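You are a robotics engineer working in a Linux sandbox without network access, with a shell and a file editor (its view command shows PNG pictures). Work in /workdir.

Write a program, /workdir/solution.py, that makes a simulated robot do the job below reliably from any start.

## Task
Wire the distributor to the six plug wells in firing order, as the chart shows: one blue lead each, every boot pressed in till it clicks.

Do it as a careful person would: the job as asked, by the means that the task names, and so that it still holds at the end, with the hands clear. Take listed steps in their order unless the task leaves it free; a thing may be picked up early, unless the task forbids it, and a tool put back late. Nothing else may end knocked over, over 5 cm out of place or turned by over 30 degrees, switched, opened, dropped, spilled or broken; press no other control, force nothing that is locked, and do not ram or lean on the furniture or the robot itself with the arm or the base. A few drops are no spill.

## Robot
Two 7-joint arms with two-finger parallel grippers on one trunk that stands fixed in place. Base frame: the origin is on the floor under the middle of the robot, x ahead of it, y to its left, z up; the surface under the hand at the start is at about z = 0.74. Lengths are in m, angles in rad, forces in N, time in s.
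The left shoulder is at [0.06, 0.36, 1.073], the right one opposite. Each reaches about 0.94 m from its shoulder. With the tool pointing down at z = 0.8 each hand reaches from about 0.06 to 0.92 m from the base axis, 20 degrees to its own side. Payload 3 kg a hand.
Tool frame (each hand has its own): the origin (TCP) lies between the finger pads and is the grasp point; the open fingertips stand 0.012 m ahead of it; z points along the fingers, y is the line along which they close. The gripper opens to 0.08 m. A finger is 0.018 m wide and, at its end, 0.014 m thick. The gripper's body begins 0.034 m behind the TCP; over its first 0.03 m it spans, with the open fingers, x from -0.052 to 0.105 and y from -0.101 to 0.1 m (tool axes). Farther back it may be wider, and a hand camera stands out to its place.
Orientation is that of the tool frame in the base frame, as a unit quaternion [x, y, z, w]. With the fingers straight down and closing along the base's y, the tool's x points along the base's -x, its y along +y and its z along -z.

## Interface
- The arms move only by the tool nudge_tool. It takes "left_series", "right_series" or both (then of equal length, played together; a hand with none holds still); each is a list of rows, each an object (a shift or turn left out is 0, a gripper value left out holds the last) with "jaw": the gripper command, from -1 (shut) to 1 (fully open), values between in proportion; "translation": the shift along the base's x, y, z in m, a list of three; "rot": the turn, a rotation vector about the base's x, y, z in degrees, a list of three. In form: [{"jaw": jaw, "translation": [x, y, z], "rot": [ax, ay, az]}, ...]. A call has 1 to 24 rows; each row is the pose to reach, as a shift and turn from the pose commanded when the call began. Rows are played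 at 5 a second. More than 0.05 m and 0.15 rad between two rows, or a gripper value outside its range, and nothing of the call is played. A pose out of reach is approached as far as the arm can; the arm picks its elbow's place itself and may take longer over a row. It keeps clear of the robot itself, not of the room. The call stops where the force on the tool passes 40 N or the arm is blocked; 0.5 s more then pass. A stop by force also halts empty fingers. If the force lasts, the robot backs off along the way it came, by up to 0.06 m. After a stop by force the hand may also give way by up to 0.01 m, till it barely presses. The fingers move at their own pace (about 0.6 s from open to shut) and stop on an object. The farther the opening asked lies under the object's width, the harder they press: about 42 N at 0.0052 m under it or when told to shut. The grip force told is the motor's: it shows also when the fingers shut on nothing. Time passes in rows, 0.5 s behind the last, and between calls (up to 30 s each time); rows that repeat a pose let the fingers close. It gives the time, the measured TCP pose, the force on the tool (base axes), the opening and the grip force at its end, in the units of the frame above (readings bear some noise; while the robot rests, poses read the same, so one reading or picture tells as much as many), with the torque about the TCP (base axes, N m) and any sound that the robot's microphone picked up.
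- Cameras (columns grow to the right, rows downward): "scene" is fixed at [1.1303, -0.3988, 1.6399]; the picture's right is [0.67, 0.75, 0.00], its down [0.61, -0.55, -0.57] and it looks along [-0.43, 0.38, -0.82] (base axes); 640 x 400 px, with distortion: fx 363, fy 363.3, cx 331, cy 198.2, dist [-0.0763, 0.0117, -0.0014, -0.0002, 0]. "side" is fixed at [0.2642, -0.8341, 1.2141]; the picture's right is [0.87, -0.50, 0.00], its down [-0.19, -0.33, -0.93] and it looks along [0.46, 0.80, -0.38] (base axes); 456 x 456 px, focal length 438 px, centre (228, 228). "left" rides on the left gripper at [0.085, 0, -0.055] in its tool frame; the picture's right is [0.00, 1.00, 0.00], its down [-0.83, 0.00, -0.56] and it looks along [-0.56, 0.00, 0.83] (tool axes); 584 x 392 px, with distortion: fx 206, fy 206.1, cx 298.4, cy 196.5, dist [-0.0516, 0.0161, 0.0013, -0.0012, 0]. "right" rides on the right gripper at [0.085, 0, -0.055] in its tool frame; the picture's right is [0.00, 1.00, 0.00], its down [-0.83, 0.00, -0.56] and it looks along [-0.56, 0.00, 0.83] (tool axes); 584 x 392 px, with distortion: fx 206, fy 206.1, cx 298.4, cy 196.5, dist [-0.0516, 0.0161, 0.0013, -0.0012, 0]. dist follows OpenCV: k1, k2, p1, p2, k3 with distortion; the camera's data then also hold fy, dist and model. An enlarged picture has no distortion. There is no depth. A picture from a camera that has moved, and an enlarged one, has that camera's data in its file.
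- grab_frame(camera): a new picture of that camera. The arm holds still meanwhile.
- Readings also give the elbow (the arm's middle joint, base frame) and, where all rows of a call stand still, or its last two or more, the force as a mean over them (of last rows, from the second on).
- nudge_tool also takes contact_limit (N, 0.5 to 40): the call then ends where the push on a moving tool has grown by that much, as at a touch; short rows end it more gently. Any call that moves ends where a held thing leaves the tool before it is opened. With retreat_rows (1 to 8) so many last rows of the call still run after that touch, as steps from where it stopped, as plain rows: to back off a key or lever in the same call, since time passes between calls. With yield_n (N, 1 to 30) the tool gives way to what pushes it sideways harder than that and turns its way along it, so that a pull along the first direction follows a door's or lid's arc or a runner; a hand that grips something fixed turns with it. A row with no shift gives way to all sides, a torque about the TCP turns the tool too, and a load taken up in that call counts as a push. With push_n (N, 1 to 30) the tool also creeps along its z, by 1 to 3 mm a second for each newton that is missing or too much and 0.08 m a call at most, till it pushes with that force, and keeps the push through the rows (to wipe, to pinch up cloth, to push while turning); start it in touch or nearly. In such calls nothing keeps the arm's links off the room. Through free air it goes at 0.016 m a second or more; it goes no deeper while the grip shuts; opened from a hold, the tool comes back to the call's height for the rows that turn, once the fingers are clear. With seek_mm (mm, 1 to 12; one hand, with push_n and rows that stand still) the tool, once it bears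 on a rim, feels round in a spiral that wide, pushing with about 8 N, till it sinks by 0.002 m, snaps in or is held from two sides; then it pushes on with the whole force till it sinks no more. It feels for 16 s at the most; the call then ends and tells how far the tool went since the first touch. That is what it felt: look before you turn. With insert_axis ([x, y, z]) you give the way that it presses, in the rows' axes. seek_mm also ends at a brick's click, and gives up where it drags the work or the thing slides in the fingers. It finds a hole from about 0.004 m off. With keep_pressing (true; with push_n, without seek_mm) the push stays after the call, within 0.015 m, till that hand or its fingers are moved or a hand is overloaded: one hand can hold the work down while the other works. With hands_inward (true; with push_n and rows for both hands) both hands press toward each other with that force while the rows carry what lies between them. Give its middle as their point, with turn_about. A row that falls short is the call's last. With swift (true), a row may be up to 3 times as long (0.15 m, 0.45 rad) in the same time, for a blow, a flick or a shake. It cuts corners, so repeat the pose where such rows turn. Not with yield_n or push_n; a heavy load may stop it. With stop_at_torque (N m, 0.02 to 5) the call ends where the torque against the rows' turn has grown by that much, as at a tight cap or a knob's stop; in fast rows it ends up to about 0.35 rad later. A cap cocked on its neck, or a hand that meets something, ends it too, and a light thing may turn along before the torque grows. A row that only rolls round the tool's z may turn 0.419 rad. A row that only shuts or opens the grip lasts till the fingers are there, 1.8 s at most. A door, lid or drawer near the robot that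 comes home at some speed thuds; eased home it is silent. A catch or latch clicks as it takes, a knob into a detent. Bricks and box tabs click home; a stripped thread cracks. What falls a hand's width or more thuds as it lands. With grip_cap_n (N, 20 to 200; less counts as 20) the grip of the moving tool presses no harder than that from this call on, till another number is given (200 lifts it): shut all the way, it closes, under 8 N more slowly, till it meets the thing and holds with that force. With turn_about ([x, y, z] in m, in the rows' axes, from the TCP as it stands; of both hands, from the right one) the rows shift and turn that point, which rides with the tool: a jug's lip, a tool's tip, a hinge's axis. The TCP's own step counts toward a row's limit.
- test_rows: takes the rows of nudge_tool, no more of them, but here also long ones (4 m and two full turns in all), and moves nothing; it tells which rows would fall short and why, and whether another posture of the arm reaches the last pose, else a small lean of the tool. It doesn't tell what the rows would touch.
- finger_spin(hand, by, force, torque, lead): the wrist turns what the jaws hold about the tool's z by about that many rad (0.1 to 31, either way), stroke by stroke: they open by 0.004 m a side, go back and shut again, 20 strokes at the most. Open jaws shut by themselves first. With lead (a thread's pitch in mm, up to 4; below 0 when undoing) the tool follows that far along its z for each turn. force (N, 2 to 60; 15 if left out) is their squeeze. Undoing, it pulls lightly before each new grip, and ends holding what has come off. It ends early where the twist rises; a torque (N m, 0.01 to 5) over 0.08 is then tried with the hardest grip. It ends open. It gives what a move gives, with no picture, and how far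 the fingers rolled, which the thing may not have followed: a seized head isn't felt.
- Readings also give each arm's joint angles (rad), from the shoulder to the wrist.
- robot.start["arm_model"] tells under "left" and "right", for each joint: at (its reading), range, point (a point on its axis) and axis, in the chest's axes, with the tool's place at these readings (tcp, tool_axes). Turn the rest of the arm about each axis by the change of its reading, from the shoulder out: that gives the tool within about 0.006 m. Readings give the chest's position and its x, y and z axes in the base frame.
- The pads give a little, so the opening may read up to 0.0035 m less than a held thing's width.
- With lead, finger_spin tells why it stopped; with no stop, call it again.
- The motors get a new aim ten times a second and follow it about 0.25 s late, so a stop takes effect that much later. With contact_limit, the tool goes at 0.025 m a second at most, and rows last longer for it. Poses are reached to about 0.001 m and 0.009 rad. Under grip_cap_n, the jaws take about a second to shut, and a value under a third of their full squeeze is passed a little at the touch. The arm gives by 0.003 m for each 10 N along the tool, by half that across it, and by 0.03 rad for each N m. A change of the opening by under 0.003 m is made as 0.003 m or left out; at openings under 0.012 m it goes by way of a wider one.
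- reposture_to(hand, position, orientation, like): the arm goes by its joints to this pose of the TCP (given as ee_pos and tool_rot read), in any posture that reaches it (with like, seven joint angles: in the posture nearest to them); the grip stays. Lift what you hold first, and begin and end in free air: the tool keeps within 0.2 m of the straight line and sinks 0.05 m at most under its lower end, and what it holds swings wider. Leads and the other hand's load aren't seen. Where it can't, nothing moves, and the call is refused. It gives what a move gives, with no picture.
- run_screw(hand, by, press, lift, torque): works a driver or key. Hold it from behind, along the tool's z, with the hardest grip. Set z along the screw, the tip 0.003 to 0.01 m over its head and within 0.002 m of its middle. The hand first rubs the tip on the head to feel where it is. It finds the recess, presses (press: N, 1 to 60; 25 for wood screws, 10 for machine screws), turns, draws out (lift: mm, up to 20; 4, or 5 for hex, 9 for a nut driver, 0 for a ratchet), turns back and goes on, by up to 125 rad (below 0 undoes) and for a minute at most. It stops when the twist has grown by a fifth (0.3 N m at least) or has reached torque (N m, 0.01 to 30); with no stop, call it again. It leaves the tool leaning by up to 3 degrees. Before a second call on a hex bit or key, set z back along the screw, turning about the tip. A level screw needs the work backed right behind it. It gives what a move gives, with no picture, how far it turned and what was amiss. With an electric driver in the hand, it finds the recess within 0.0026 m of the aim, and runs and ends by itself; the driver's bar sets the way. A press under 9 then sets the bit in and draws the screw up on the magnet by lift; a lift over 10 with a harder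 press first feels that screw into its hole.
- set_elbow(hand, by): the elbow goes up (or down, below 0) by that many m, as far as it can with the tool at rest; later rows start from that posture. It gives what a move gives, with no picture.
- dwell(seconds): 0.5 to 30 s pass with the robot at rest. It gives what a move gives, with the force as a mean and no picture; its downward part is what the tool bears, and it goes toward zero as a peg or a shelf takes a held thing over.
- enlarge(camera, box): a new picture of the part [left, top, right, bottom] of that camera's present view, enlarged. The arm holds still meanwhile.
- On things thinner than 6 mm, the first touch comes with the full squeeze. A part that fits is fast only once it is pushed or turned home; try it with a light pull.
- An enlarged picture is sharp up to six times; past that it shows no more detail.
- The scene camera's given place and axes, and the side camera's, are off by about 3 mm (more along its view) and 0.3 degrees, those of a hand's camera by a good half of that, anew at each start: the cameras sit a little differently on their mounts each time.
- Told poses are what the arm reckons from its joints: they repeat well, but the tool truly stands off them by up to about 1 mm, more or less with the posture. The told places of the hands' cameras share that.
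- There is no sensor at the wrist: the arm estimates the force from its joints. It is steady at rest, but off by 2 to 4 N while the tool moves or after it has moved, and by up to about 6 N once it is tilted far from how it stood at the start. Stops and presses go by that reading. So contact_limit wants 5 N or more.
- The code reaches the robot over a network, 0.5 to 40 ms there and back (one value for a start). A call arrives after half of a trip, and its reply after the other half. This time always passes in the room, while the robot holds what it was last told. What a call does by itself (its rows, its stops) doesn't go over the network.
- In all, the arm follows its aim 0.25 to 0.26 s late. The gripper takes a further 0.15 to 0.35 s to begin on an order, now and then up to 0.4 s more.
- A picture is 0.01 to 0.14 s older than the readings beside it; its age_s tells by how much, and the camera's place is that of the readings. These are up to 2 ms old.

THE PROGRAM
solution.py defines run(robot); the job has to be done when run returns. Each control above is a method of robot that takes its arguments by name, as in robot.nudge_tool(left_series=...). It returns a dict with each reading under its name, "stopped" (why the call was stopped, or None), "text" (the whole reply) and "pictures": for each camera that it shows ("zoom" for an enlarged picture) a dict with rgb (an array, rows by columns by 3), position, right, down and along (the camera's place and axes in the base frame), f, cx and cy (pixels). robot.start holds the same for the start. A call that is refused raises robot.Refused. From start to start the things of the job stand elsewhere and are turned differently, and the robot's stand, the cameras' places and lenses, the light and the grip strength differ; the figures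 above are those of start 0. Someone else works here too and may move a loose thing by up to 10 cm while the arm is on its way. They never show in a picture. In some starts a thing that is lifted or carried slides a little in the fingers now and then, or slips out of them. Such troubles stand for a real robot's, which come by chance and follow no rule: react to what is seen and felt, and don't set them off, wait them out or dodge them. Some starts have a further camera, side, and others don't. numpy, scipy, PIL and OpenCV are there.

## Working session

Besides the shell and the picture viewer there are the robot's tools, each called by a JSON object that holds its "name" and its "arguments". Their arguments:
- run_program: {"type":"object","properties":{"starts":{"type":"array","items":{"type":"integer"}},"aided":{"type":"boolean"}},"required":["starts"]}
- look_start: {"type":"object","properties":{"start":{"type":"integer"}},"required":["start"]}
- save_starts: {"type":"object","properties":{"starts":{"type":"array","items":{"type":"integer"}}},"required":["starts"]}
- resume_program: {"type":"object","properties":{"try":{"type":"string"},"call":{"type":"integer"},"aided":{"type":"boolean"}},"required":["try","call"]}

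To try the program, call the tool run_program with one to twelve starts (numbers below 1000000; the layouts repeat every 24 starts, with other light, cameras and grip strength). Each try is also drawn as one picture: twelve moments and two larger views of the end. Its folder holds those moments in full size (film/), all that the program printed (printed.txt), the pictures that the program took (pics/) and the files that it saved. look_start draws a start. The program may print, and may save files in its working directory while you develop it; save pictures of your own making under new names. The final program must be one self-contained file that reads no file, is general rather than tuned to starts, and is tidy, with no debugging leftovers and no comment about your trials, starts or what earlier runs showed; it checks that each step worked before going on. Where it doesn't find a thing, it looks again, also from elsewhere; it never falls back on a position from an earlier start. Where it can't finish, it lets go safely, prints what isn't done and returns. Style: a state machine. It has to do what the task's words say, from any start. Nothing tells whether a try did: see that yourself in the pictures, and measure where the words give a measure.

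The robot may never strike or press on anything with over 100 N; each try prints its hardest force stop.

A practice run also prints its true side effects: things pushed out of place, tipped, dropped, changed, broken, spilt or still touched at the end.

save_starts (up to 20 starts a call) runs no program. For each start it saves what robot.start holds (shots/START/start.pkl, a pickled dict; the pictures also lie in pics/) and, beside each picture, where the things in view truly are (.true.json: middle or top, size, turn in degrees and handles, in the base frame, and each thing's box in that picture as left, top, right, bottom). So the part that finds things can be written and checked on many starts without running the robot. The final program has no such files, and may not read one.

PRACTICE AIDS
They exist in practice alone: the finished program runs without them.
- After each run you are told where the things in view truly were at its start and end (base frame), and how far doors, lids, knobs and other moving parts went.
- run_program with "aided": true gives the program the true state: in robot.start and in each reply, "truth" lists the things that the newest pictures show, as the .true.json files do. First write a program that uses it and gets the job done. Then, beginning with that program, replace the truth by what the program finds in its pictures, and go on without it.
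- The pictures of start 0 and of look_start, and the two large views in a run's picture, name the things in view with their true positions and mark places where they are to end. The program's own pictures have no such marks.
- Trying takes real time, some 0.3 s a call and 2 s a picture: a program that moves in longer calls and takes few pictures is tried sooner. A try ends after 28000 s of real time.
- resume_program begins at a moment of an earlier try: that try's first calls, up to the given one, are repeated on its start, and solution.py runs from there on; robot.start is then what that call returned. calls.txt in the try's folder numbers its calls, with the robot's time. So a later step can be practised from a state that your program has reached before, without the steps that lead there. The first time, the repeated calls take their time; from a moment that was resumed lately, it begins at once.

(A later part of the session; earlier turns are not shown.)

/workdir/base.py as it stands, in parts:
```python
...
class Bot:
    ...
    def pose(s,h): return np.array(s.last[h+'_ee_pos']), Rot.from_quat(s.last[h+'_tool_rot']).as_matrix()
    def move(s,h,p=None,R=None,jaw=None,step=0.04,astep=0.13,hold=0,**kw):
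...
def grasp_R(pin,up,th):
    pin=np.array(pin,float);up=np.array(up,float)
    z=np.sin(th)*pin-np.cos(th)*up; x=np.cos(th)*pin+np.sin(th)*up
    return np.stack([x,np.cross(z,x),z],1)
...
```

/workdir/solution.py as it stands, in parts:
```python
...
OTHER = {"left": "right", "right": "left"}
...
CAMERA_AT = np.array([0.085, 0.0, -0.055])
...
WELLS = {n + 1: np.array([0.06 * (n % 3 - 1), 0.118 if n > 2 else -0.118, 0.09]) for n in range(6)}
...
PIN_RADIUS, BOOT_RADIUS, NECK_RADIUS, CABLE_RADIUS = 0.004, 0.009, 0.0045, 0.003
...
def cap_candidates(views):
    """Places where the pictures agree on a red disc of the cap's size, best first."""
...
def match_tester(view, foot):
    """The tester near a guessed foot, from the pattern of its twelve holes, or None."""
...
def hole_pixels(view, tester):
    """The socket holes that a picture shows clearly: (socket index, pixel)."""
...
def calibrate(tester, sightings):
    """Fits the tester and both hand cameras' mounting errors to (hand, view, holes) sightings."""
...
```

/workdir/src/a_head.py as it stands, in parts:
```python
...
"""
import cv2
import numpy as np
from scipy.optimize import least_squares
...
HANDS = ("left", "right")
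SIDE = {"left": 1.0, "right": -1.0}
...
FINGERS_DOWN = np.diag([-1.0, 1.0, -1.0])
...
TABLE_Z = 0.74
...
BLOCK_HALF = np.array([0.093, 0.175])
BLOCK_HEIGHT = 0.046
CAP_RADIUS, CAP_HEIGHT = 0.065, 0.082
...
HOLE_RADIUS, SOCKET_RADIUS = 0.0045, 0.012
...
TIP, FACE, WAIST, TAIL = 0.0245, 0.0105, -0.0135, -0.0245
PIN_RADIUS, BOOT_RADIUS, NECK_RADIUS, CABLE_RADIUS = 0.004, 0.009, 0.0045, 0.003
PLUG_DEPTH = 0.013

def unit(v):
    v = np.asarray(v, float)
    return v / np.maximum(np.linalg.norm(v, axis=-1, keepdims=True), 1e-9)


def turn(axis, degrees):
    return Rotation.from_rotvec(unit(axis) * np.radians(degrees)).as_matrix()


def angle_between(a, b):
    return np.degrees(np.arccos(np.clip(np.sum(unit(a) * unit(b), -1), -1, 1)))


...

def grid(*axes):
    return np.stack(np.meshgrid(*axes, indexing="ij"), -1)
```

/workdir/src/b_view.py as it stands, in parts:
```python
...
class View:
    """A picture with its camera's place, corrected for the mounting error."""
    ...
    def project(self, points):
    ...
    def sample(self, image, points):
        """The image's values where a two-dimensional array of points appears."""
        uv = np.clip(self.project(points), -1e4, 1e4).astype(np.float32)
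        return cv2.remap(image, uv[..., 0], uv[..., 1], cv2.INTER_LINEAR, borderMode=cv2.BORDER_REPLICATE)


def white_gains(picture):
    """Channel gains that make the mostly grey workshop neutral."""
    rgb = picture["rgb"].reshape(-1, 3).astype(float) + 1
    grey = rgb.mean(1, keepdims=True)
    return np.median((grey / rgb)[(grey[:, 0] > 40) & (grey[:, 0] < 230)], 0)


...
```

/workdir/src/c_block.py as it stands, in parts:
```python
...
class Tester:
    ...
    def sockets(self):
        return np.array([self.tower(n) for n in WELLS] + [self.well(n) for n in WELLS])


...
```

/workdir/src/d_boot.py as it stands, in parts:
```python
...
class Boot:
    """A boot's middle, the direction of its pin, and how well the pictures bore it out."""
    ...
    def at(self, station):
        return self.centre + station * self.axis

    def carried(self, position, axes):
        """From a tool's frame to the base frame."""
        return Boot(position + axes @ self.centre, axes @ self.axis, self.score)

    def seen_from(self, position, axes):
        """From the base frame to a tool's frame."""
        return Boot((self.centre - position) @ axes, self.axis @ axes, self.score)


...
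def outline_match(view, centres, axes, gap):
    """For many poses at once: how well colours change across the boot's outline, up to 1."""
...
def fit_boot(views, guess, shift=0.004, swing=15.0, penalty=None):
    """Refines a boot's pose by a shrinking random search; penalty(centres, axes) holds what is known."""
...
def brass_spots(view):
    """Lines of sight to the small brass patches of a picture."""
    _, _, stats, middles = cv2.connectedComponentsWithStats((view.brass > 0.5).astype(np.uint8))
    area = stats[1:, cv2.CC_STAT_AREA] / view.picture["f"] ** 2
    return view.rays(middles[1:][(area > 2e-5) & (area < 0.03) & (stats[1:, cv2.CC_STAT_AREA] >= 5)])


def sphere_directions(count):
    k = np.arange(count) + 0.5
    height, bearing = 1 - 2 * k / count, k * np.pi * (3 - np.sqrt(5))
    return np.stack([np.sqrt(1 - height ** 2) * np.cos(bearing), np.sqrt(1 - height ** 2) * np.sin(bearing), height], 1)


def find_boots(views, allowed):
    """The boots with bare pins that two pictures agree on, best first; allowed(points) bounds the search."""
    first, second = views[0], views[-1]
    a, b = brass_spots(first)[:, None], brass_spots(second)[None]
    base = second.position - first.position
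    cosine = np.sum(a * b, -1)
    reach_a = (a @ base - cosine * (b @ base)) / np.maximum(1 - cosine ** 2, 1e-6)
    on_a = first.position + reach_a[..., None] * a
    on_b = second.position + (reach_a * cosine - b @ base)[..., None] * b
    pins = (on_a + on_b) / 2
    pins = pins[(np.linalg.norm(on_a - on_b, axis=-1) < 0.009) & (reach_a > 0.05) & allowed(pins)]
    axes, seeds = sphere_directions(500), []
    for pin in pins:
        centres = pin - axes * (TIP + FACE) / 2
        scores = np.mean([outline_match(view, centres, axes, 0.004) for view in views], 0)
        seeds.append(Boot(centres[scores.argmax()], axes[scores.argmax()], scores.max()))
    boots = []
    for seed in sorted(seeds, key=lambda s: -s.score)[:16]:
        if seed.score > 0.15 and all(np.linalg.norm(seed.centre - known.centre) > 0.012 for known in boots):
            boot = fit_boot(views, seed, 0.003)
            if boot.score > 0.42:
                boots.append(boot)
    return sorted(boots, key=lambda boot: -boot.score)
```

View /workdir/v/a.png

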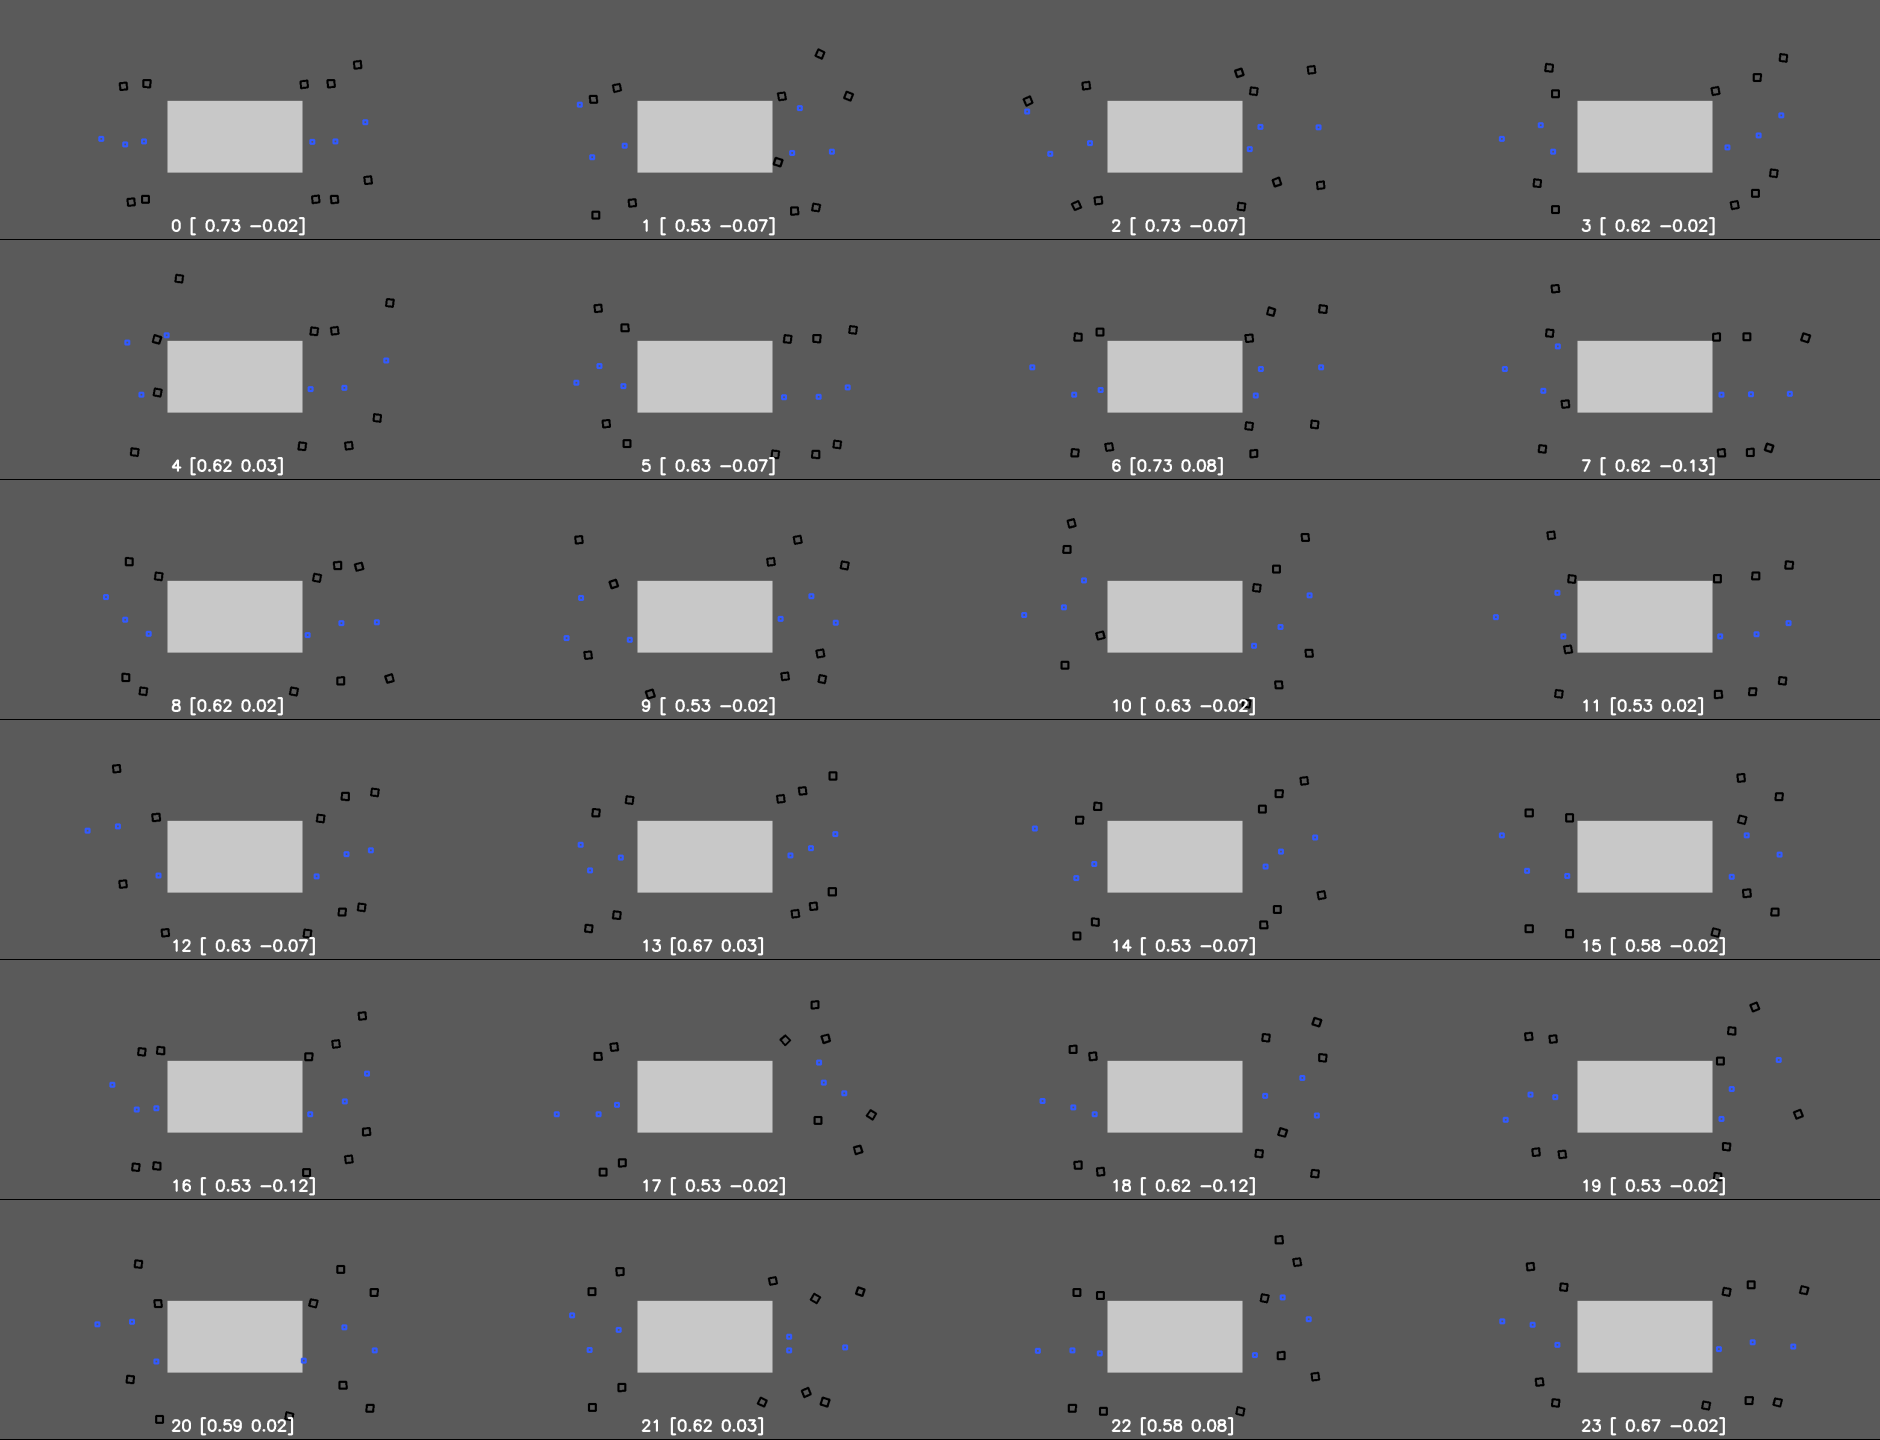

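```bash
cd /workdir; cat > exp.py <<'E'
def run(robot):
    b=Bot(robot)
    def rows(h,poses):
        p0,R0=b.pose(h)
        return [dict(translation=list(p-p0),rot=list(np.degrees(Rot.from_matrix(R@R0.T).as_rotvec()))) for p,R in poses]
    shown=0
    for xc,yc in ((0.53,0.08),(0.53,-0.12),(0.63,0.0),(0.73,0.08)):
      for h in HANDS:
        s=SIDE[h]
        b.move(h,[xc-0.15,yc+s*0.12,1.08],turn(Z,-s*45)@FINGERS_DOWN)
        for tx,ty in ((-0.04,s*0.023),(0.04,s*0.023)):
          out=[]
          for th in (40,47):
            for d in (-30,-15,0,15,30):
                hh=turn(Z,s*d)@-X; R=grasp_R(-Z,hh,np.radians(th)); p=np.array([xc+tx,yc+ty,0.86])
                t=time.time(); o=robot.test_rows(**{h+'_series':rows(h,[(p+[-0.04,0,0.17],R),(p,R)])})
                ok='short' not in o['text']
                if shown<3 and (not ok or shown==0): print(o.keys(),o['text'],time.time()-t); shown+=1
                out.append('.' if ok else 'p' if 'posture' in o['text'] and 'no other' not in o['text'].lower() else 'X')
            out.append(' ')
          print(xc,yc,h,tx,''.join(out))
        b.move(h,[0.5,s*0.36,1.08],FINGERS_DOWN)
E
cat base.py src/a_head.py exp.py > solution.py
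```

```text
(no output)
```

{"name": "run_program", "arguments": {"starts": [0]}}

```text
start 0: the program ran to its end; ended at 40 s after 176 calls; force stops 0; side effects: none; picture: runs/009_start0/film.png
truly, at the start (base frame, m): ignition lead middle [0.716, -0.222, 0.745]; lead boot middle [0.566, -0.231, 0.749], turned -84.0 degrees; lead boot middle [0.865, -0.201, 0.749], turned -84.0 degrees; ignition lead middle [0.717, -0.282, 0.745]; lead boot middle [0.566, -0.28, 0.749], turned -88.0 degrees; lead boot middle [0.867, -0.271, 0.749], turned -88.0 degrees; ignition lead middle [0.767, -0.36, 0.745]; lead boot middle [0.616, -0.367, 0.749], turned -85.0 degrees; lead boot middle [0.916, -0.34, 0.749], turned -85.0 degrees; ignition lead middle [0.717, 0.216, 0.745]; lead boot middle [0.566, 0.212, 0.749], turned -91.0 degrees; lead boot middle [0.867, 0.208, 0.749], turned -91.0 degrees; ignition lead middle [0.709, 0.265, 0.745]; lead boot middle [0.559, 0.249, 0.749], turned -86.0 degrees; lead boot middle [0.86, 0.269, 0.749], turned -86.0 degrees; ignition lead middle [0.724, 0.327, 0.745]
truly, at the end (base frame, m): ignition lead middle [0.716, -0.222, 0.745]; lead boot middle [0.566, -0.231, 0.749], turned -84.0 degrees; lead boot middle [0.865, -0.201, 0.749], turned -84.0 degrees; ignition lead middle [0.717, -0.282, 0.745]; lead boot middle [0.566, -0.28, 0.749], turned -88.0 degrees; lead boot middle [0.867, -0.271, 0.749], turned -88.0 degrees; ignition lead middle [0.767, -0.36, 0.745]; lead boot middle [0.616, -0.367, 0.749], turned -85.0 degrees; lead boot middle [0.916, -0.34, 0.749], turned -85.0 degrees; ignition lead middle [0.717, 0.216, 0.745]; lead boot middle [0.566, 0.212, 0.749], turned -91.0 degrees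; lead boot middle [0.867, 0.208, 0.749], turned -91.0 degrees; ignition lead middle [0.709, 0.265, 0.745]; lead boot middle [0.559, 0.249, 0.749], turned -86.0 degrees; lead boot middle [0.86, 0.269, 0.749], turned -86.0 degrees; ignition lead middle [0.724, 0.327, 0.745]
dict_keys(['stopped', 'text', 'every row is in reach', 'pictures']) every row is in reach 0.6087033748626709
0.53 0.08 left -0.04 ..... ..... 
0.53 0.08 left 0.04 ..... ..... 
0.53 0.08 right -0.04 ..... ..... 
0.53 0.08 right 0.04 ..... ..... 
0.53 -0.12 left -0.04 ..... ..... 
0.53 -0.12 left 0.04 ..... ..... 
0.53 -0.12 right -0.04 ..... ..... 
0.53 -0.12 right 0.04 ..... ..... 
0.63 0.0 left -0.04 ..... ..... 
0.63 0.0 left 0.04 ..... ..... 
0.63 0.0 right -0.04 ..... ..... 
0.63 0.0 right 0.04 ..... ..... 
0.73 0.08 left -0.04 ..... ..... 
0.73 0.08 left 0.04 ..... ..... 
0.73 0.08 right -0.04 ..... ..... 
0.73 0.08 right 0.04 ..... .....
```

```bash
cd /workdir; sed -i "s/ok='short' not in o\['text'\]/ok='every row is in reach' in o['text']/; s/if shown<3 and (not ok or shown==0)/if shown<5 and not ok/" exp.py; sed -i "s/out.append('.' if ok.*/out.append('.' if ok else 'X'); print(o['text'],file=open('txt.txt','a'))/" exp.py; cat base.py src/a_head.py exp.py > solution.py
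```

```text
(no output)
```

{"name": "run_program", "arguments": {"starts": [0]}}

```text
start 0: the program ran to its end; ended at 40 s after 176 calls; force stops 0; side effects: none; picture: runs/010_start0/film.png
truly, at the start (base frame, m): ignition lead middle [0.716, -0.222, 0.745]; lead boot middle [0.566, -0.231, 0.749], turned -84.0 degrees; lead boot middle [0.865, -0.201, 0.749], turned -84.0 degrees; ignition lead middle [0.717, -0.282, 0.745]; lead boot middle [0.566, -0.28, 0.749], turned -88.0 degrees; lead boot middle [0.867, -0.271, 0.749], turned -88.0 degrees; ignition lead middle [0.767, -0.36, 0.745]; lead boot middle [0.616, -0.367, 0.749], turned -85.0 degrees; lead boot middle [0.916, -0.34, 0.749], turned -85.0 degrees; ignition lead middle [0.717, 0.216, 0.745]; lead boot middle [0.566, 0.212, 0.749], turned -91.0 degrees; lead boot middle [0.867, 0.208, 0.749], turned -91.0 degrees; ignition lead middle [0.709, 0.265, 0.745]; lead boot middle [0.559, 0.249, 0.749], turned -86.0 degrees; lead boot middle [0.86, 0.269, 0.749], turned -86.0 degrees; ignition lead middle [0.724, 0.327, 0.745]
truly, at the end (base frame, m): ignition lead middle [0.716, -0.222, 0.745]; lead boot middle [0.566, -0.231, 0.749], turned -84.0 degrees; lead boot middle [0.865, -0.201, 0.749], turned -84.0 degrees; ignition lead middle [0.717, -0.282, 0.745]; lead boot middle [0.566, -0.28, 0.749], turned -88.0 degrees; lead boot middle [0.867, -0.271, 0.749], turned -88.0 degrees; ignition lead middle [0.767, -0.36, 0.745]; lead boot middle [0.616, -0.367, 0.749], turned -85.0 degrees; lead boot middle [0.916, -0.34, 0.749], turned -85.0 degrees; ignition lead middle [0.717, 0.216, 0.745]; lead boot middle [0.566, 0.212, 0.749], turned -91.0 degrees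; lead boot middle [0.867, 0.208, 0.749], turned -91.0 degrees; ignition lead middle [0.709, 0.265, 0.745]; lead boot middle [0.559, 0.249, 0.749], turned -86.0 degrees; lead boot middle [0.86, 0.269, 0.749], turned -86.0 degrees; ignition lead middle [0.724, 0.327, 0.745]
0.53 0.08 left -0.04 ..... ..... 
0.53 0.08 left 0.04 ..... ..... 
0.53 0.08 right -0.04 ..... ..... 
0.53 0.08 right 0.04 ..... ..... 
0.53 -0.12 left -0.04 ..... ..... 
0.53 -0.12 left 0.04 ..... ..... 
0.53 -0.12 right -0.04 ..... ..... 
0.53 -0.12 right 0.04 ..... ..... 
0.63 0.0 left -0.04 ..... ..... 
0.63 0.0 left 0.04 ..... ..... 
0.63 0.0 right -0.04 ..... ..... 
0.63 0.0 right 0.04 ..... ..... 
0.73 0.08 left -0.04 ..... ..... 
0.73 0.08 left 0.04 ..... ..... 
0.73 0.08 right -0.04 ..... ..... 
0.73 0.08 right 0.04 ..... .....
```

```bash
cd /workdir; python - <<'E'
import re
p='src/a_head.py'; s=open(p).read()
s=s.replace('''def grid(*axes):
    return np.stack(np.meshgrid(*axes, indexing="ij"), -1)
''','''def grid(*axes):
    return np.stack(np.meshgrid(*axes, indexing="ij"), -1)


def distance(a, b):
    return np.linalg.norm(np.asarray(a) - b, axis=-1)


def frame(first, second):
    """Right-handed axes: one along the first direction, the next as near as can be to the second."""
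    third = unit(np.cross(first, second))
    return np.stack([unit(first), np.cross(third, unit(first)), third], 1)


class Pose:
    """The place and axes of a tool."""

    def __init__(self, position, axes):
        self.position, self.axes = np.array(position, float), axes

    def shifted(self, by):
        return Pose(self.position + by, self.axes)

    def backed(self, by):
        return self.shifted(-by * self.axes[:, 2])

    def raised(self, height):
        return self.shifted(Z * max(height - self.position[2], 0))

    def to_base(self, points):
        return self.position + points @ self.axes.T

    def to_tool(self, points):
        return (points - self.position) @ self.axes

    def turn_to(self, other):
        return Rotation.from_matrix(other.axes @ self.axes.T).as_rotvec()

    def toward(self, other, share):
        return Pose(self.position + share * (other.position - self.position),
                    Rotation.from_rotvec(share * self.turn_to(other)).as_matrix() @ self.axes)
''')
open(p,'w').write(s)
p='src/d_boot.py'; s=open(p).read()
s=s.replace('''    def carried(self, position, axes):
        """From a tool's frame to the base frame."""
        return Boot(position + axes @ self.centre, axes @ self.axis, self.score)

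    def seen_from(self, position, axes):
        """From the base frame to a tool's frame."""
        return Boot((self.centre - position) @ axes, self.axis @ axes, self.score)
''','''    def spine(self):
        return self.at(np.linspace(TAIL + 0.006, TIP - 0.006, 6)[:, None])

    def to_base(self, pose):
        return Boot(pose.to_base(self.centre), pose.axes @ self.axis, self.score)

    def to_tool(self, pose):
        return Boot(pose.to_tool(self.centre), self.axis @ pose.axes, self.score)
''')
i=s.index('def find_boots')
s=s[:i]+'''def crossings(first, second):
    """Points where lines of sight to brass from two pictures nearly meet."""
    a, b = brass_spots(first)[:, None], brass_spots(second)[None]
    base = second.position - first.position
    cosine = np.sum(a * b, -1)
    reach = (a @ base - cosine * (b @ base)) / np.maximum(1 - cosine ** 2, 1e-6)
    on_a = first.position + reach[..., None] * a
    on_b = second.position + (reach * cosine - b @ base)[..., None] * b
    return ((on_a + on_b) / 2)[(distance(on_a, on_b) < 0.009) & (reach > 0.05)]


def find_boots(views, allowed):
    """The boots with bare pins that the pictures agree on, best first; allowed(points) bounds the search."""
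    pins = np.concatenate([crossings(*pair) for pair in combinations(views, 2)])
    axes, seeds = sphere_directions(500), []
    for pin in pins[allowed(pins)]:
        centres = pin - axes * (TIP + FACE) / 2
        scores = np.mean([outline_match(view, centres, axes, 0.004) for view in views], 0)
        seeds.append(Boot(centres[scores.argmax()], axes[scores.argmax()], scores.max()))
    fitted = []
    for seed in sorted(seeds, key=lambda seed: -seed.score)[:24]:
        if seed.score > 0.15 and all(distance(seed.centre, boot.centre) > 0.012 for boot in fitted):
            fitted.append(fit_boot(views, seed, 0.003))
    boots = []
    for boot in sorted(fitted, key=lambda boot: -boot.score):
        taken = any(angle_between(boot.at(TIP) - view.position, known.at(TIP) - view.position) < 1.2
                    for view in views for known in boots)
        if boot.score > 0.42 and not taken:
            boots.append(boot)
    return boots


def trace_cable(views, boot):
    """Follows the blue line that leaves a boot lying on the table, by a beam search."""
    step, bends = 0.0075, np.radians(np.linspace(-18, 18, 7))
    paths = np.array([[[*boot.at(TAIL)[:2], TABLE_Z + CABLE_RADIUS + 0.002]]])
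    headings, scores = np.array([np.arctan2(-boot.axis[1], -boot.axis[0])]), np.zeros(1)
    for _ in range(round(CABLE_LENGTH / step)):
        turned = headings[:, None] + bends
        ends = paths[:, -1:] + step * np.stack([np.cos(turned), np.sin(turned), 0 * turned], -1)
        gained = scores[:, None] + np.mean([view.sample(view.blue, ends) for view in views], 0) - 2 * bends ** 2
        rows, columns = np.unravel_index(np.argsort(-gained, axis=None)[:150], gained.shape)
        paths = np.concatenate([paths[rows], ends[rows, columns][:, None]], 1)
        headings, scores = turned[rows, columns], gained[rows, columns]
    return paths[0]


'''
open(p,'w').write(s)
p='src/a_head.py'; s=open(p).read()
s=s.replace('import cv2\n','from itertools import combinations, product\n\nimport cv2\n').replace('PLUG_DEPTH = 0.013','PLUG_DEPTH, CABLE_LENGTH = 0.013, 0.255')
open(p,'w').write(s)
E
cat > src/e_room.py <<'E'
# ---------------------------------------------------------------- room for the hand

def hand_boxes(opening, approach):
    """The hand as boxes (low and high corner) in its tool frame, drawn out along its way in."""
    inner = opening / 2
    fingers = [[(-0.009, inner, -0.010), (0.009, inner + 0.014, 0.012)],
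               [(-0.009, -inner - 0.014, -0.010), (0.009, -inner, 0.012)],
               [(-0.010, inner, -0.036), (0.010, inner + 0.024, -0.010)],
               [(-0.010, -inner - 0.024, -0.036), (0.010, -inner, -0.010)]]
    body = [[(-0.021, -0.101, -0.100), (0.021, 0.101, -0.037)],
            [(-0.052, -0.020, -0.100), (0.0, 0.020, -0.045)],
            [(0.080, -0.022, -0.060), (0.097, 0.022, -0.048)],
            [(0.0, -0.022, -0.100), (0.109, 0.022, -0.061)],
            [(-0.046, -0.046, -0.210), (0.046, 0.046, -0.100)],
            [(-0.060, -0.060, -0.300), (0.060, 0.060, -0.170)]]
    boxes = np.array(fingers + body)
    boxes[:, 0, 2] -= approach
    return boxes


def clearance(pose, boxes, balls):
    """The least gap between the hand and balls given as rows of x, y, z and radius."""
    balls = balls[distance(balls[:, :3], pose.backed(0.12).position) < 0.25]
    gaps = np.abs(pose.to_tool(balls[:, :3])[:, None] - boxes.mean(1)) - (boxes[:, 1] - boxes[:, 0]) / 2
    signed = np.linalg.norm(np.maximum(gaps, 0), axis=-1) + np.minimum(gaps.max(-1), 0)
    return (signed - balls[:, 3:]).min(initial=0.05)


def table_clearance(pose, boxes):
    up = pose.axes[2]
    return pose.position[2] + np.minimum(boxes[:, 0] * up, boxes[:, 1] * up).sum(1).min() - TABLE_Z


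def balls(points, radius):
    points = np.reshape(points, (-1, 3))
    return np.c_[points, np.full(len(points), radius)]


def tester_balls(tester):
    """The block, its cap and its sockets."""
    r = 0.004
    x, y = (np.linspace(r - half, half - r, round(half / 0.005)) for half in BLOCK_HALF)
    z = np.linspace(r, BLOCK_HEIGHT - r, 5)
    block = [grid(x, y, z[-1:]), grid(x[[0, -1]], y, z), grid(x, y[[0, -1]], z)]
    cap = [turn(Z, a) @ X * (ring - r) + Z * (CAP_HEIGHT - r - drop) for a in range(0, 360, 8)
           for ring, drop in ((0.03, 0), (0.045, 0), (CAP_RADIUS - 0.006, 0), (CAP_RADIUS, 0.012))]
    posts = [socket + turn(Z, a) @ X * (SOCKET_RADIUS - r) - Z * (r + drop) for socket in tester.sockets()
             for a in range(0, 360, 45) for drop in (0, 0.012, 0.024)]
    own = np.concatenate([part.reshape(-1, 3) for part in block] + [cap])
    return balls(np.concatenate([tester.foot + own @ tester.axes.T, posts]), r)


def seated(socket):
    """The boot as it stands when it is home in a socket."""
    return Boot(socket + Z * (TIP - PLUG_DEPTH), -Z)


def arch(first, second):
    """The line that the springy cable takes between two boots."""
    t = np.linspace(0, 1, 36)[:, None]
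    a, b = first.at(TAIL), second.at(TAIL)
    curves = [(1 - t) ** 3 * a + 3 * t * (1 - t) ** 2 * (a - reach * first.axis)
              + 3 * t ** 2 * (1 - t) * (b - reach * second.axis) + t ** 3 * b for reach in np.arange(0.02, 0.2, 0.005)]
    return min(curves, key=lambda curve: abs(distance(curve[1:], curve[:-1]).sum() - CABLE_LENGTH))


def grip_at(lean, aside=0.007):
    """A boot in the tool frame, held at its waist with the pin on the camera's side."""
    axis = turn(Y, -lean) @ X
    return Boot(0.0065 * axis - aside * np.cross(Y, axis), axis)


def pose_for(boot, side, grip):
    """The tool pose that holds a boot with a given grip, with the hand on a given side of it."""
    axes = frame(boot.axis, side) @ frame(grip.axis, np.cross(Y, grip.axis)).T
    return Pose(boot.centre - axes @ grip.centre, axes)


E
cat > src/f_rig.py <<'E'
# ---------------------------------------------------------------- the robot

class Rig:
    """Both arms and their cameras."""

    def __init__(self, robot):
        self.robot, self.readings = robot, robot.start
        pictures = robot.start["pictures"]
        self.gains = {name: white_gains(picture) for name, picture in pictures.items()}
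        self.mounts = {hand: np.zeros(6) for hand in HANDS}
        self.first_views = {name: View(picture, gains=self.gains[name]) for name, picture in pictures.items()}
        self.first_poses = {hand: self.pose(hand) for hand in HANDS}

    def pose(self, hand):
        return Pose(self.readings[hand + "_ee_pos"], Rotation.from_quat(self.readings[hand + "_tool_rot"]).as_matrix())

    def opening(self, hand):
        return self.readings[hand + "_opening"]

    def series(self, paths):
        """Poses as the rows of a call."""
        return {hand + "_series": [{"translation": list(pose.position - self.pose(hand).position),
                                    "rot": list(np.degrees(self.pose(hand).turn_to(pose)))} for pose in path]
                for hand, path in paths.items()}

    def reaches(self, paths):
        try:
            return "every row is in reach" in self.robot.test_rows(**self.series(paths))["text"]
        except self.robot.Refused:
            return False

    def move(self, paths, step=0.044, opening=None, **options):
        """Leads hands through their lists of poses together, starting and ending gently. True on arrival."""
        paths = {hand: [self.pose(hand), *path] for hand, path in paths.items()}
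        legs = np.max([[max(distance(a.position, b.position) / step, np.linalg.norm(a.turn_to(b)) / 0.13, 1e-3)
                        for a, b in zip(path, path[1:])] for path in paths.values()], 0)
        marks = np.r_[0, np.cumsum(legs)]
        calls = int(np.ceil(marks[-1] / 22))
        count = int(np.ceil(marks[-1] / calls)) + 2
        speeds = np.minimum(np.minimum(np.arange(count) + 1, np.arange(count, 0, -1)), 3)
        for call in range(calls):
            progress = np.interp((call + np.cumsum(speeds) / speeds.sum()) * marks[-1] / calls, marks, range(len(marks)))
            leg = np.minimum(progress.astype(int), len(legs) - 1)
            rows = {hand: [path[k].toward(path[k + 1], share) for k, share in zip(leg, progress - leg)]
                    for hand, path in paths.items()}
            series = self.series(rows)
            if opening is not None:
                for hand_rows in series.values():
                    hand_rows[0]["jaw"] = opening / 0.04 - 1
            self.readings = self.robot.nudge_tool(**series, **options)
            if self.readings["stopped"] or not all(self.is_at(hand, rows[hand][-1]) for hand in rows):
                return False
        return True

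    def is_at(self, hand, pose):
        now = self.pose(hand)
        return distance(now.position, pose.position) < 0.005 and np.linalg.norm(now.turn_to(pose)) < 0.04

    def grip(self, hand, opening):
        self.readings = self.robot.nudge_tool(**{hand + "_series": [{"jaw": opening / 0.04 - 1}, {}, {}]})

    def press_home(self, hand):
        """Feels for the hole under the held pin and pushes it in. True if a click was heard."""
        self.readings = self.robot.nudge_tool(**{hand + "_series": [{}] * 3}, push_n=25, seek_mm=7, insert_axis=[0, 0, -1])
        return "snap" in self.readings["text"].partition("heard")[2]

    def rest(self, seconds):
        self.readings = self.robot.dwell(seconds=seconds)

    def look(self, hand, points):
        """An enlarged picture of some points by a hand's camera, or None if they are out of its sight."""
        first = self.first_views[hand]
        points = self.first_poses[hand].to_base(self.pose(hand).to_tool(np.reshape(points, (-1, 3))))
        pixels, size = first.project(points), first.grey.shape[::-1]
        low, high = np.clip(pixels.min(0), 0, size), np.clip(pixels.max(0), 0, size)
        if (high - low).min() < 20:
            return None
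        picture = self.robot.enlarge(camera=hand, box=[int(v) for v in (*low, *high)])["pictures"]["zoom"]
        return View(picture, self.mounts[hand], self.gains[hand])


def around(centre, half):
    """The corners of a cube."""
    return centre + half * np.array(list(product((-1, 1), repeat=3)))


E
python - <<'E'
import numpy as np
for E in (0.01,0.5,1,1.5,2,2.9,3,4,5,10,22):
    count=int(np.ceil(E))+2; sp=np.minimum(np.minimum(np.arange(count)+1,np.arange(count,0,-1)),3); print(E,count,(sp/sp.sum()*E).max().round(2))
E
```

```text
0.01 3 0.0
0.5 3 0.25
1 3 0.5
1.5 4 0.5
2 4 0.67
2.9 5 0.97
3 5 1.0
4 6 1.0
5 7 1.0
10 12 1.0
22 24 1.0
```

```bash
cd /workdir; cat > src/g_job.py <<'E'
# ---------------------------------------------------------------- the job

LEAD_ORDER = (2, 5, 3, 4, 6, 1)
TRAVEL_Z = TABLE_Z + 0.34
RELEASE_OPENING = 0.028

# Camera stations: place from the tester's foot (y toward the hand's own side), yaw and pitch.
SIDE_STATIONS = (((-0.20, 0.33, 0.38), 0, 5), ((-0.16, 0.21, 0.35), 0, 5))
TESTER_STATIONS = (((-0.14, 0.03, 0.31), 0, 8), ((-0.04, 0.15, 0.31), 80, 8), ((-0.03, 0.27, 0.28), 85, -22))


class Job:
    """The state machine: each state does one step and returns the next state."""

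    def __init__(self, robot):
        self.rig = Rig(robot)
        self.tester = None
        self.grips = {}
        self.plugged = set()
        self.number = None
        self.target = None

    def run(self):
        state = self.find_tester
        while state:
            state = state()

    # ---- helpers

    def station(self, hand, place, yaw, pitch, foot=None):
        axes = turn(Z, -SIDE[hand] * yaw) @ turn(Y, pitch) @ FINGERS_DOWN
        foot = self.tester.foot if foot is None else foot
        return Pose(foot + np.multiply(place, [1, SIDE[hand], 1]) - axes @ CAMERA_AT, axes)

    def park(self, *hands):
        return self.rig.move({hand: [self.rig.pose(hand).raised(TRAVEL_Z), self.station(hand, *SIDE_STATIONS[0])] for hand in hands})

    def well_hand(self):
        return "left" if WELLS[self.number][1] > 0 else "right"

    def socket(self, end, number):
        return self.tester.tower(number) if end == "tower" else self.tester.well(number)

    def held(self, hand):
        return self.grips[hand].to_base(self.rig.pose(hand))

    def fixed_balls(self, but=None):
        boots = [seated(self.socket(*key)).spine() for key in self.plugged if key != but]
        return np.concatenate([tester_balls(self.tester), balls(boots, BOOT_RADIUS)])

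    def arch_balls(self):
        done = [n for n in WELLS if {("tower", n), ("well", n)} <= self.plugged]
        return balls([arch(seated(self.tester.tower(n)), seated(self.tester.well(n))) for n in done], CABLE_RADIUS)

    def has_boot(self, hand):
        return 0.013 < self.rig.opening(hand) < 0.022

    # ---- states

    def find_tester(self):
        rig = self.rig
        for foot in cap_candidates(rig.first_views.values()):
            rig.move({hand: [self.station(hand, *SIDE_STATIONS[0], foot)] for hand in HANDS})
            sightings = []
            for hand in HANDS:
                for station in TESTER_STATIONS:
                    rig.move({hand: [self.station(hand, *station, foot)]})
                    sightings.append((hand, rig.look(hand, foot + grid([-0.09, 0.09], [-0.15, 0.15], [0.09]))))
                rig.move({hand: [self.station(hand, *SIDE_STATIONS[0], foot)]})
            tester = match_tester(sightings[0][1], foot)
            if tester:
                self.tester, rig.mounts = calibrate(tester, [(h, view, hole_pixels(view, tester)) for h, view in sightings])
                return self.next_lead
        return None

    def next_lead(self):
        todo = [n for n in LEAD_ORDER if not {("tower", n), ("well", n)} <= self.plugged]
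        if not todo:
            return None
        self.number = todo[0]
        return self.find_lead

    def find_lead(self):
        rig, foot, hand = self.rig, self.tester.foot, self.well_hand()
        views = []
        for station in SIDE_STATIONS:
            rig.move({hand: [self.station(hand, *station)]})
            views.append(rig.look(hand, foot + grid([-0.27, 0.33], [SIDE[hand] * 0.1, SIDE[hand] * 0.52], [0])))
        boots = find_boots(views, lambda p: (p[:, 2] > TABLE_Z - 0.01) & (p[:, 2] < TABLE_Z + 0.2))
        cables = [trace_cable(views, boot) for boot in boots]
        fixed, arches = self.fixed_balls(), self.arch_balls()
        options = []
        for boot, cable in zip(boots, cables):
            if boot.centre[2] < TABLE_Z + BOOT_RADIUS + 0.004:
                boot.centre[2], boot.axis = TABLE_Z + BOOT_RADIUS, unit(boot.axis * [1, 1, 0])
            others = [(b, c) for b, c in zip(boots, cables) if b is not boot and distance(b.centre, cable[-1]) > 0.05]
            loose = np.concatenate([balls([b.spine() for b, _ in others], BOOT_RADIUS),
                                    balls([c for _, c in others], CABLE_RADIUS), arches])
            for lean, roll, yaw, opening in product((42, 30), (0, -6, 6), (0, -12, 12), (0.036, 0.027)):
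                turned = Boot(boot.centre, turn(Z, yaw) @ boot.axis)
                grip = grip_at(lean, 0.008 + abs(roll) * 0.0002)
                pose = pose_for(turned, turn(turned.axis, roll) @ Z, grip)
                boxes = hand_boxes(opening, 0.06)
                room = clearance(pose, boxes, fixed)
                if room > 0.003 and table_clearance(pose, boxes) > -0.001:
                    cost = ((42 - lean) / 24 + abs(roll) / 12 + abs(yaw) / 12 + (0.036 - opening) * 30
                            + 100 * max(0.008 - room, 0) + 200 * max(0.003 - clearance(pose, boxes, loose), 0)
                            + 4 * (1 + boot.axis[0]))
                    options.append((cost, boot, pose, grip, opening))
        for cost, boot, pose, grip, opening in sorted(options, key=lambda option: option[0])[:12]:
            if rig.reaches({hand: [pose.backed(0.06).raised(TRAVEL_Z), pose.backed(0.06), pose]}):
                self.target = hand, boot, pose, grip, opening
                return self.pick
        return None

    def pick(self):
        rig = self.rig
        hand, boot, pose, grip, opening = self.target
        rig.move({hand: [pose.backed(0.05).raised(TRAVEL_Z - 0.06), pose.backed(0.05)]}, opening=opening)
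        view = rig.look(hand, around(boot.centre, 0.035))
        seen = fit_boot([view], boot, 0.003, 6, lambda c, a: ((c[:, 2] - boot.centre[2]) / 0.003) ** 2 + ((a[:, 2] - boot.axis[2]) / 0.15) ** 2)
        if seen.score < 0.45:
            self.park(hand)
            return self.find_lead
        pose = pose.shifted(seen.centre - boot.centre)
        rig.move({hand: [pose.backed(0.015)]})
        rig.move({hand: [pose]}, step=0.004, contact_limit=8)
        rig.grip(hand, 0)
        if not self.has_boot(hand):
            rig.grip(hand, opening)
            rig.move({hand: [pose.backed(0.05)]})
            self.park(hand)
            return self.find_lead
        self.grips[hand] = grip
        lifted = pose.shifted(0.12 * Z)
        high = pose_for(Boot(seen.centre * [1, 1, 0] + Z * (TABLE_Z + 0.4), seen.axis * [1, 1, 0] - Z), Z, grip)
        rig.move({hand: [lifted, high]}, step=0.03)
        return self.present

    def present(self):
        rig, (hand,) = self.rig, self.grips
        outward, other = SIDE[hand] * Y, OTHER[hand]
        boot = Boot(self.tester.foot + np.array([-0.15, SIDE[hand] * 0.1, 0.39]), outward - Z)
        rig.move({hand: [pose_for(boot, outward, self.grips[hand])]}, step=0.03)
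        return self.catch

    def catch(self):
        rig, (holder,) = self.rig, self.grips
        hand, held = OTHER[holder], self.held(holder)
        outward = SIDE[hand] * Y
        expected = Boot(held.centre + 0.2 * outward - 0.11 * Z, 0.3 * outward - Z)
        views = []
        for side in (outward - X, outward):
            rig.move({hand: [pose_for(expected, side, grip_at(46)).backed(0.1).shifted(0.04 * unit(side))]}, opening=0.06)
            views.append(rig.look(hand, around(expected.centre, 0.07)))
        views.append(rig.look(holder, around(expected.centre, 0.07)))
        boots = find_boots(views, lambda p: distance(p, expected.centre) < 0.15)
        if not boots:
            return None
        boot, grip = boots[0], grip_at(46)
        pose = pose_for(boot, outward - 0.5 * X, grip)
        rig.move({hand: [pose.backed(0.05)]}, opening=0.045)
        views = [rig.look(h, around(boot.centre, 0.04)) for h in (hand, holder)]
        boot = fit_boot(views, boot, 0.003, 6)
        pose = pose_for(boot, outward - 0.5 * X, grip)
        rig.move({hand: [pose.backed(0.03), pose]}, step=0.015)
        rig.grip(hand, 0)
        if not self.has_boot(hand):
            return None
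        self.grips[hand] = grip
        return self.plug_tower

    def measure(self, hand):
        rig = self.rig
        view = rig.look(hand, around(self.held(hand).centre, 0.025))

    def seat_pose(self, hand, end, preferred):
        socket, boxes = self.socket(end, self.number), hand_boxes(RELEASE_OPENING, 0.05)
        fixed, arches = self.fixed_balls(), self.arch_balls()
        options = []
        for swing in range(-90, 91, 10):
            pose = pose_for(seated(socket), turn(Z, swing) @ preferred, self.grips[hand])
            room = clearance(pose, boxes, fixed)
            if room > 0:
                options.append((abs(swing) / 40 + 200 * max(0.005 - room, 0) + 30 * max(0.015 - clearance(pose, boxes, arches), 0), pose))
        return min(options, key=lambda option: option[0])[1]

    def plug_tower(self):
        rig, helper = self.rig, self.well_hand()
        hand, outward = OTHER[helper], SIDE[helper] * Y
        tower, well = self.tester.tower(self.number), self.tester.well(self.number)
        self.measure(hand)
        hover = self.seat_pose(hand, "tower", -X).shifted(Z * (PLUG_DEPTH + 0.004))
        place = well + 0.13 * Z + X * (tower - well)[0] / 2 + outward * max(0.04, 0.14 - abs((well - tower)[1]))
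        wait = pose_for(Boot(place, 0.6 * outward - Z), outward, self.grips[helper])
        way_in = hover.backed(0.05)
        rig.move({hand: [way_in.raised(TABLE_Z + 0.29).shifted(-0.02 * X), way_in], helper: [wait.shifted(0.11 * Z - 0.03 * X), wait]}, step=0.03)
        self.measure(hand)
        rig.move({hand: [hover]}, step=0.01)
        if not self.seat(hand, "tower"):
            return None
        return self.plug_well

    def seat(self, hand, end):
        rig = self.rig
        clicked = rig.press_home(hand)
        if not clicked:
            return False
        self.plugged.add((end, self.number))
        del self.grips[hand]
        rig.grip(hand, RELEASE_OPENING)
        rig.move({hand: [rig.pose(hand).backed(0.07)]}, step=0.02)
        self.park(hand)
        return True

    def plug_well(self):
        rig, hand = self.rig, self.well_hand()
        outward = SIDE[hand] * Y
        self.measure(hand)
        hover = self.seat_pose(hand, "well", outward).shifted(Z * (PLUG_DEPTH + 0.004))
        rig.move({hand: [hover.shifted(0.09 * Z + 0.02 * outward), hover.shifted(0.02 * Z + 0.01 * outward)]}, step=0.025)
        self.measure(hand)
        rig.move({hand: [hover]}, step=0.01)
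        if not self.seat(hand, "well"):
            return None
        return self.next_lead


def run(robot):
    Job(robot).run()
E
cat > src/z_debug.py <<'E'


# ---- development only
import pickle as _pk, time as _tm, functools as _ft
np.set_printoptions(precision=4, suppress=True, linewidth=200)
_LOG = open('log.txt', 'w')
_N = [0]
def _log(*a):
    print(*a, file=_LOG); _LOG.flush()
class _Spy:
    def __init__(s, r): s._r = r; s.start = r.start; s.Refused = r.Refused; s.t = 0
    def __getattr__(s, name):
        f = getattr(s._r, name)
        def g(**kw):
            _N[0] += 1
            o = f(**kw)
            if 'time_s' in o: s.t = o['time_s']
            ex = [l for l in o['text'].split('\n') if l and not l.startswith(('left_', 'right_', 'chest', 'time', 'left joints', 'right joints', 'stops so', 'every row is in'))]
            if name in ('nudge_tool', 'test_rows', 'reposture_to', 'dwell') and (ex or o['stopped']):
                _log('   !', _N[0], name, [k[0] for k in kw if k.endswith('series')], o['stopped'], ' | '.join(ex)[:400])
            return o
        return g
def _wrap(cls, name, after):
    f = getattr(cls, name) if isinstance(cls, type) else cls[name]
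    @_ft.wraps(f)
    def g(*a, **k):
        r = f(*a, **k); after(r, *a, **k); return r
    setattr(cls, name, g) if isinstance(cls, type) else cls.__setitem__(name, g)
def _bs(b): return f'{b.centre} {b.axis.round(2)} {b.score:.2f}'
def _after_look(v, rig, hand, pts):
    if v is not None:
        _pk.dump(dict(picture=v.picture, mount=rig.mounts[hand], gains=rig.gains[hand], hand=hand, poses={h: (rig.pose(h).position, rig.pose(h).axes) for h in HANDS}, pts=pts), open(f'view{_N[0]:03d}.pkl', 'wb'))
    _log('   look', _N[0], hand, 'none' if v is None else '')
_wrap(Rig, 'look', _after_look)
_wrap(Rig, 'grip', lambda r, rig, h, w: _log('   grip', _N[0], h, w, '->', rig.opening(h), rig.readings[h + '_finger_force'], 'F', rig.readings[h + '_contact_force']))
_wrap(Rig, 'move', lambda r, rig, paths, *a, **k: r or _log('   MOVE FAILED', _N[0], {h: (rig.pose(h).position - p[-1].position, np.degrees(rig.pose(h).turn_to(p[-1])).round(0), rig.readings[h + '_contact_force']) for h, p in paths.items()}))
_wrap(globals(), 'find_boots', lambda r, *a, **k: [_log('   boot', _bs(b)) for b in r])
_JOB = [None]
def _after_press(r, rig, h):
    j = _JOB[0]; b = j.held(h); S = j.tester.sockets(); s = S[distance(S, b.at(TIP)).argmin()]
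    _log('   pressed', _N[0], r, 'tip-socket', b.at(TIP) - s, 'F', rig.readings[h + '_contact_force'], 'q', rig.readings[h + '_joint angles'])
_wrap(Rig, 'press_home', _after_press)
def run(robot):
    spy = _Spy(robot); job = _JOB[0] = Job(spy); state = job.find_tester; t0 = _tm.time(); seq = []
    try:
        while state:
            _log(f'== {state.__name__} lead {job.number} call {_N[0]} t {spy.t:.0f}'); seq.append(state.__name__)
            state = state()
            if len(seq) == 1 and job.tester: _log('tester', job.tester.foot, job.tester.yaw, job.tester.first_tower, job.rig.mounts)
            if len(seq) > MAX_STATES: break
    finally:
        print('plugged', len(job.plugged), 'states', len(seq), seq[-1], 'real', round(_tm.time() - t0))
MAX_STATES = 200
E
cat > build.sh <<'E'
#!/bin/bash
cd /workdir
if [ "$1" = final ]; then cat src/[a-y]_*.py > solution.py; else cat src/*_*.py > solution.py; [ -n "$1" ] && echo "$1" >> solution.py; fi
python -c "import ast;ast.parse(open('solution.py').read())"; wc -l solution.py
E
chmod +x build.sh; ./build.sh "MAX_STATES = 14"
```

```text
864 solution.py
```

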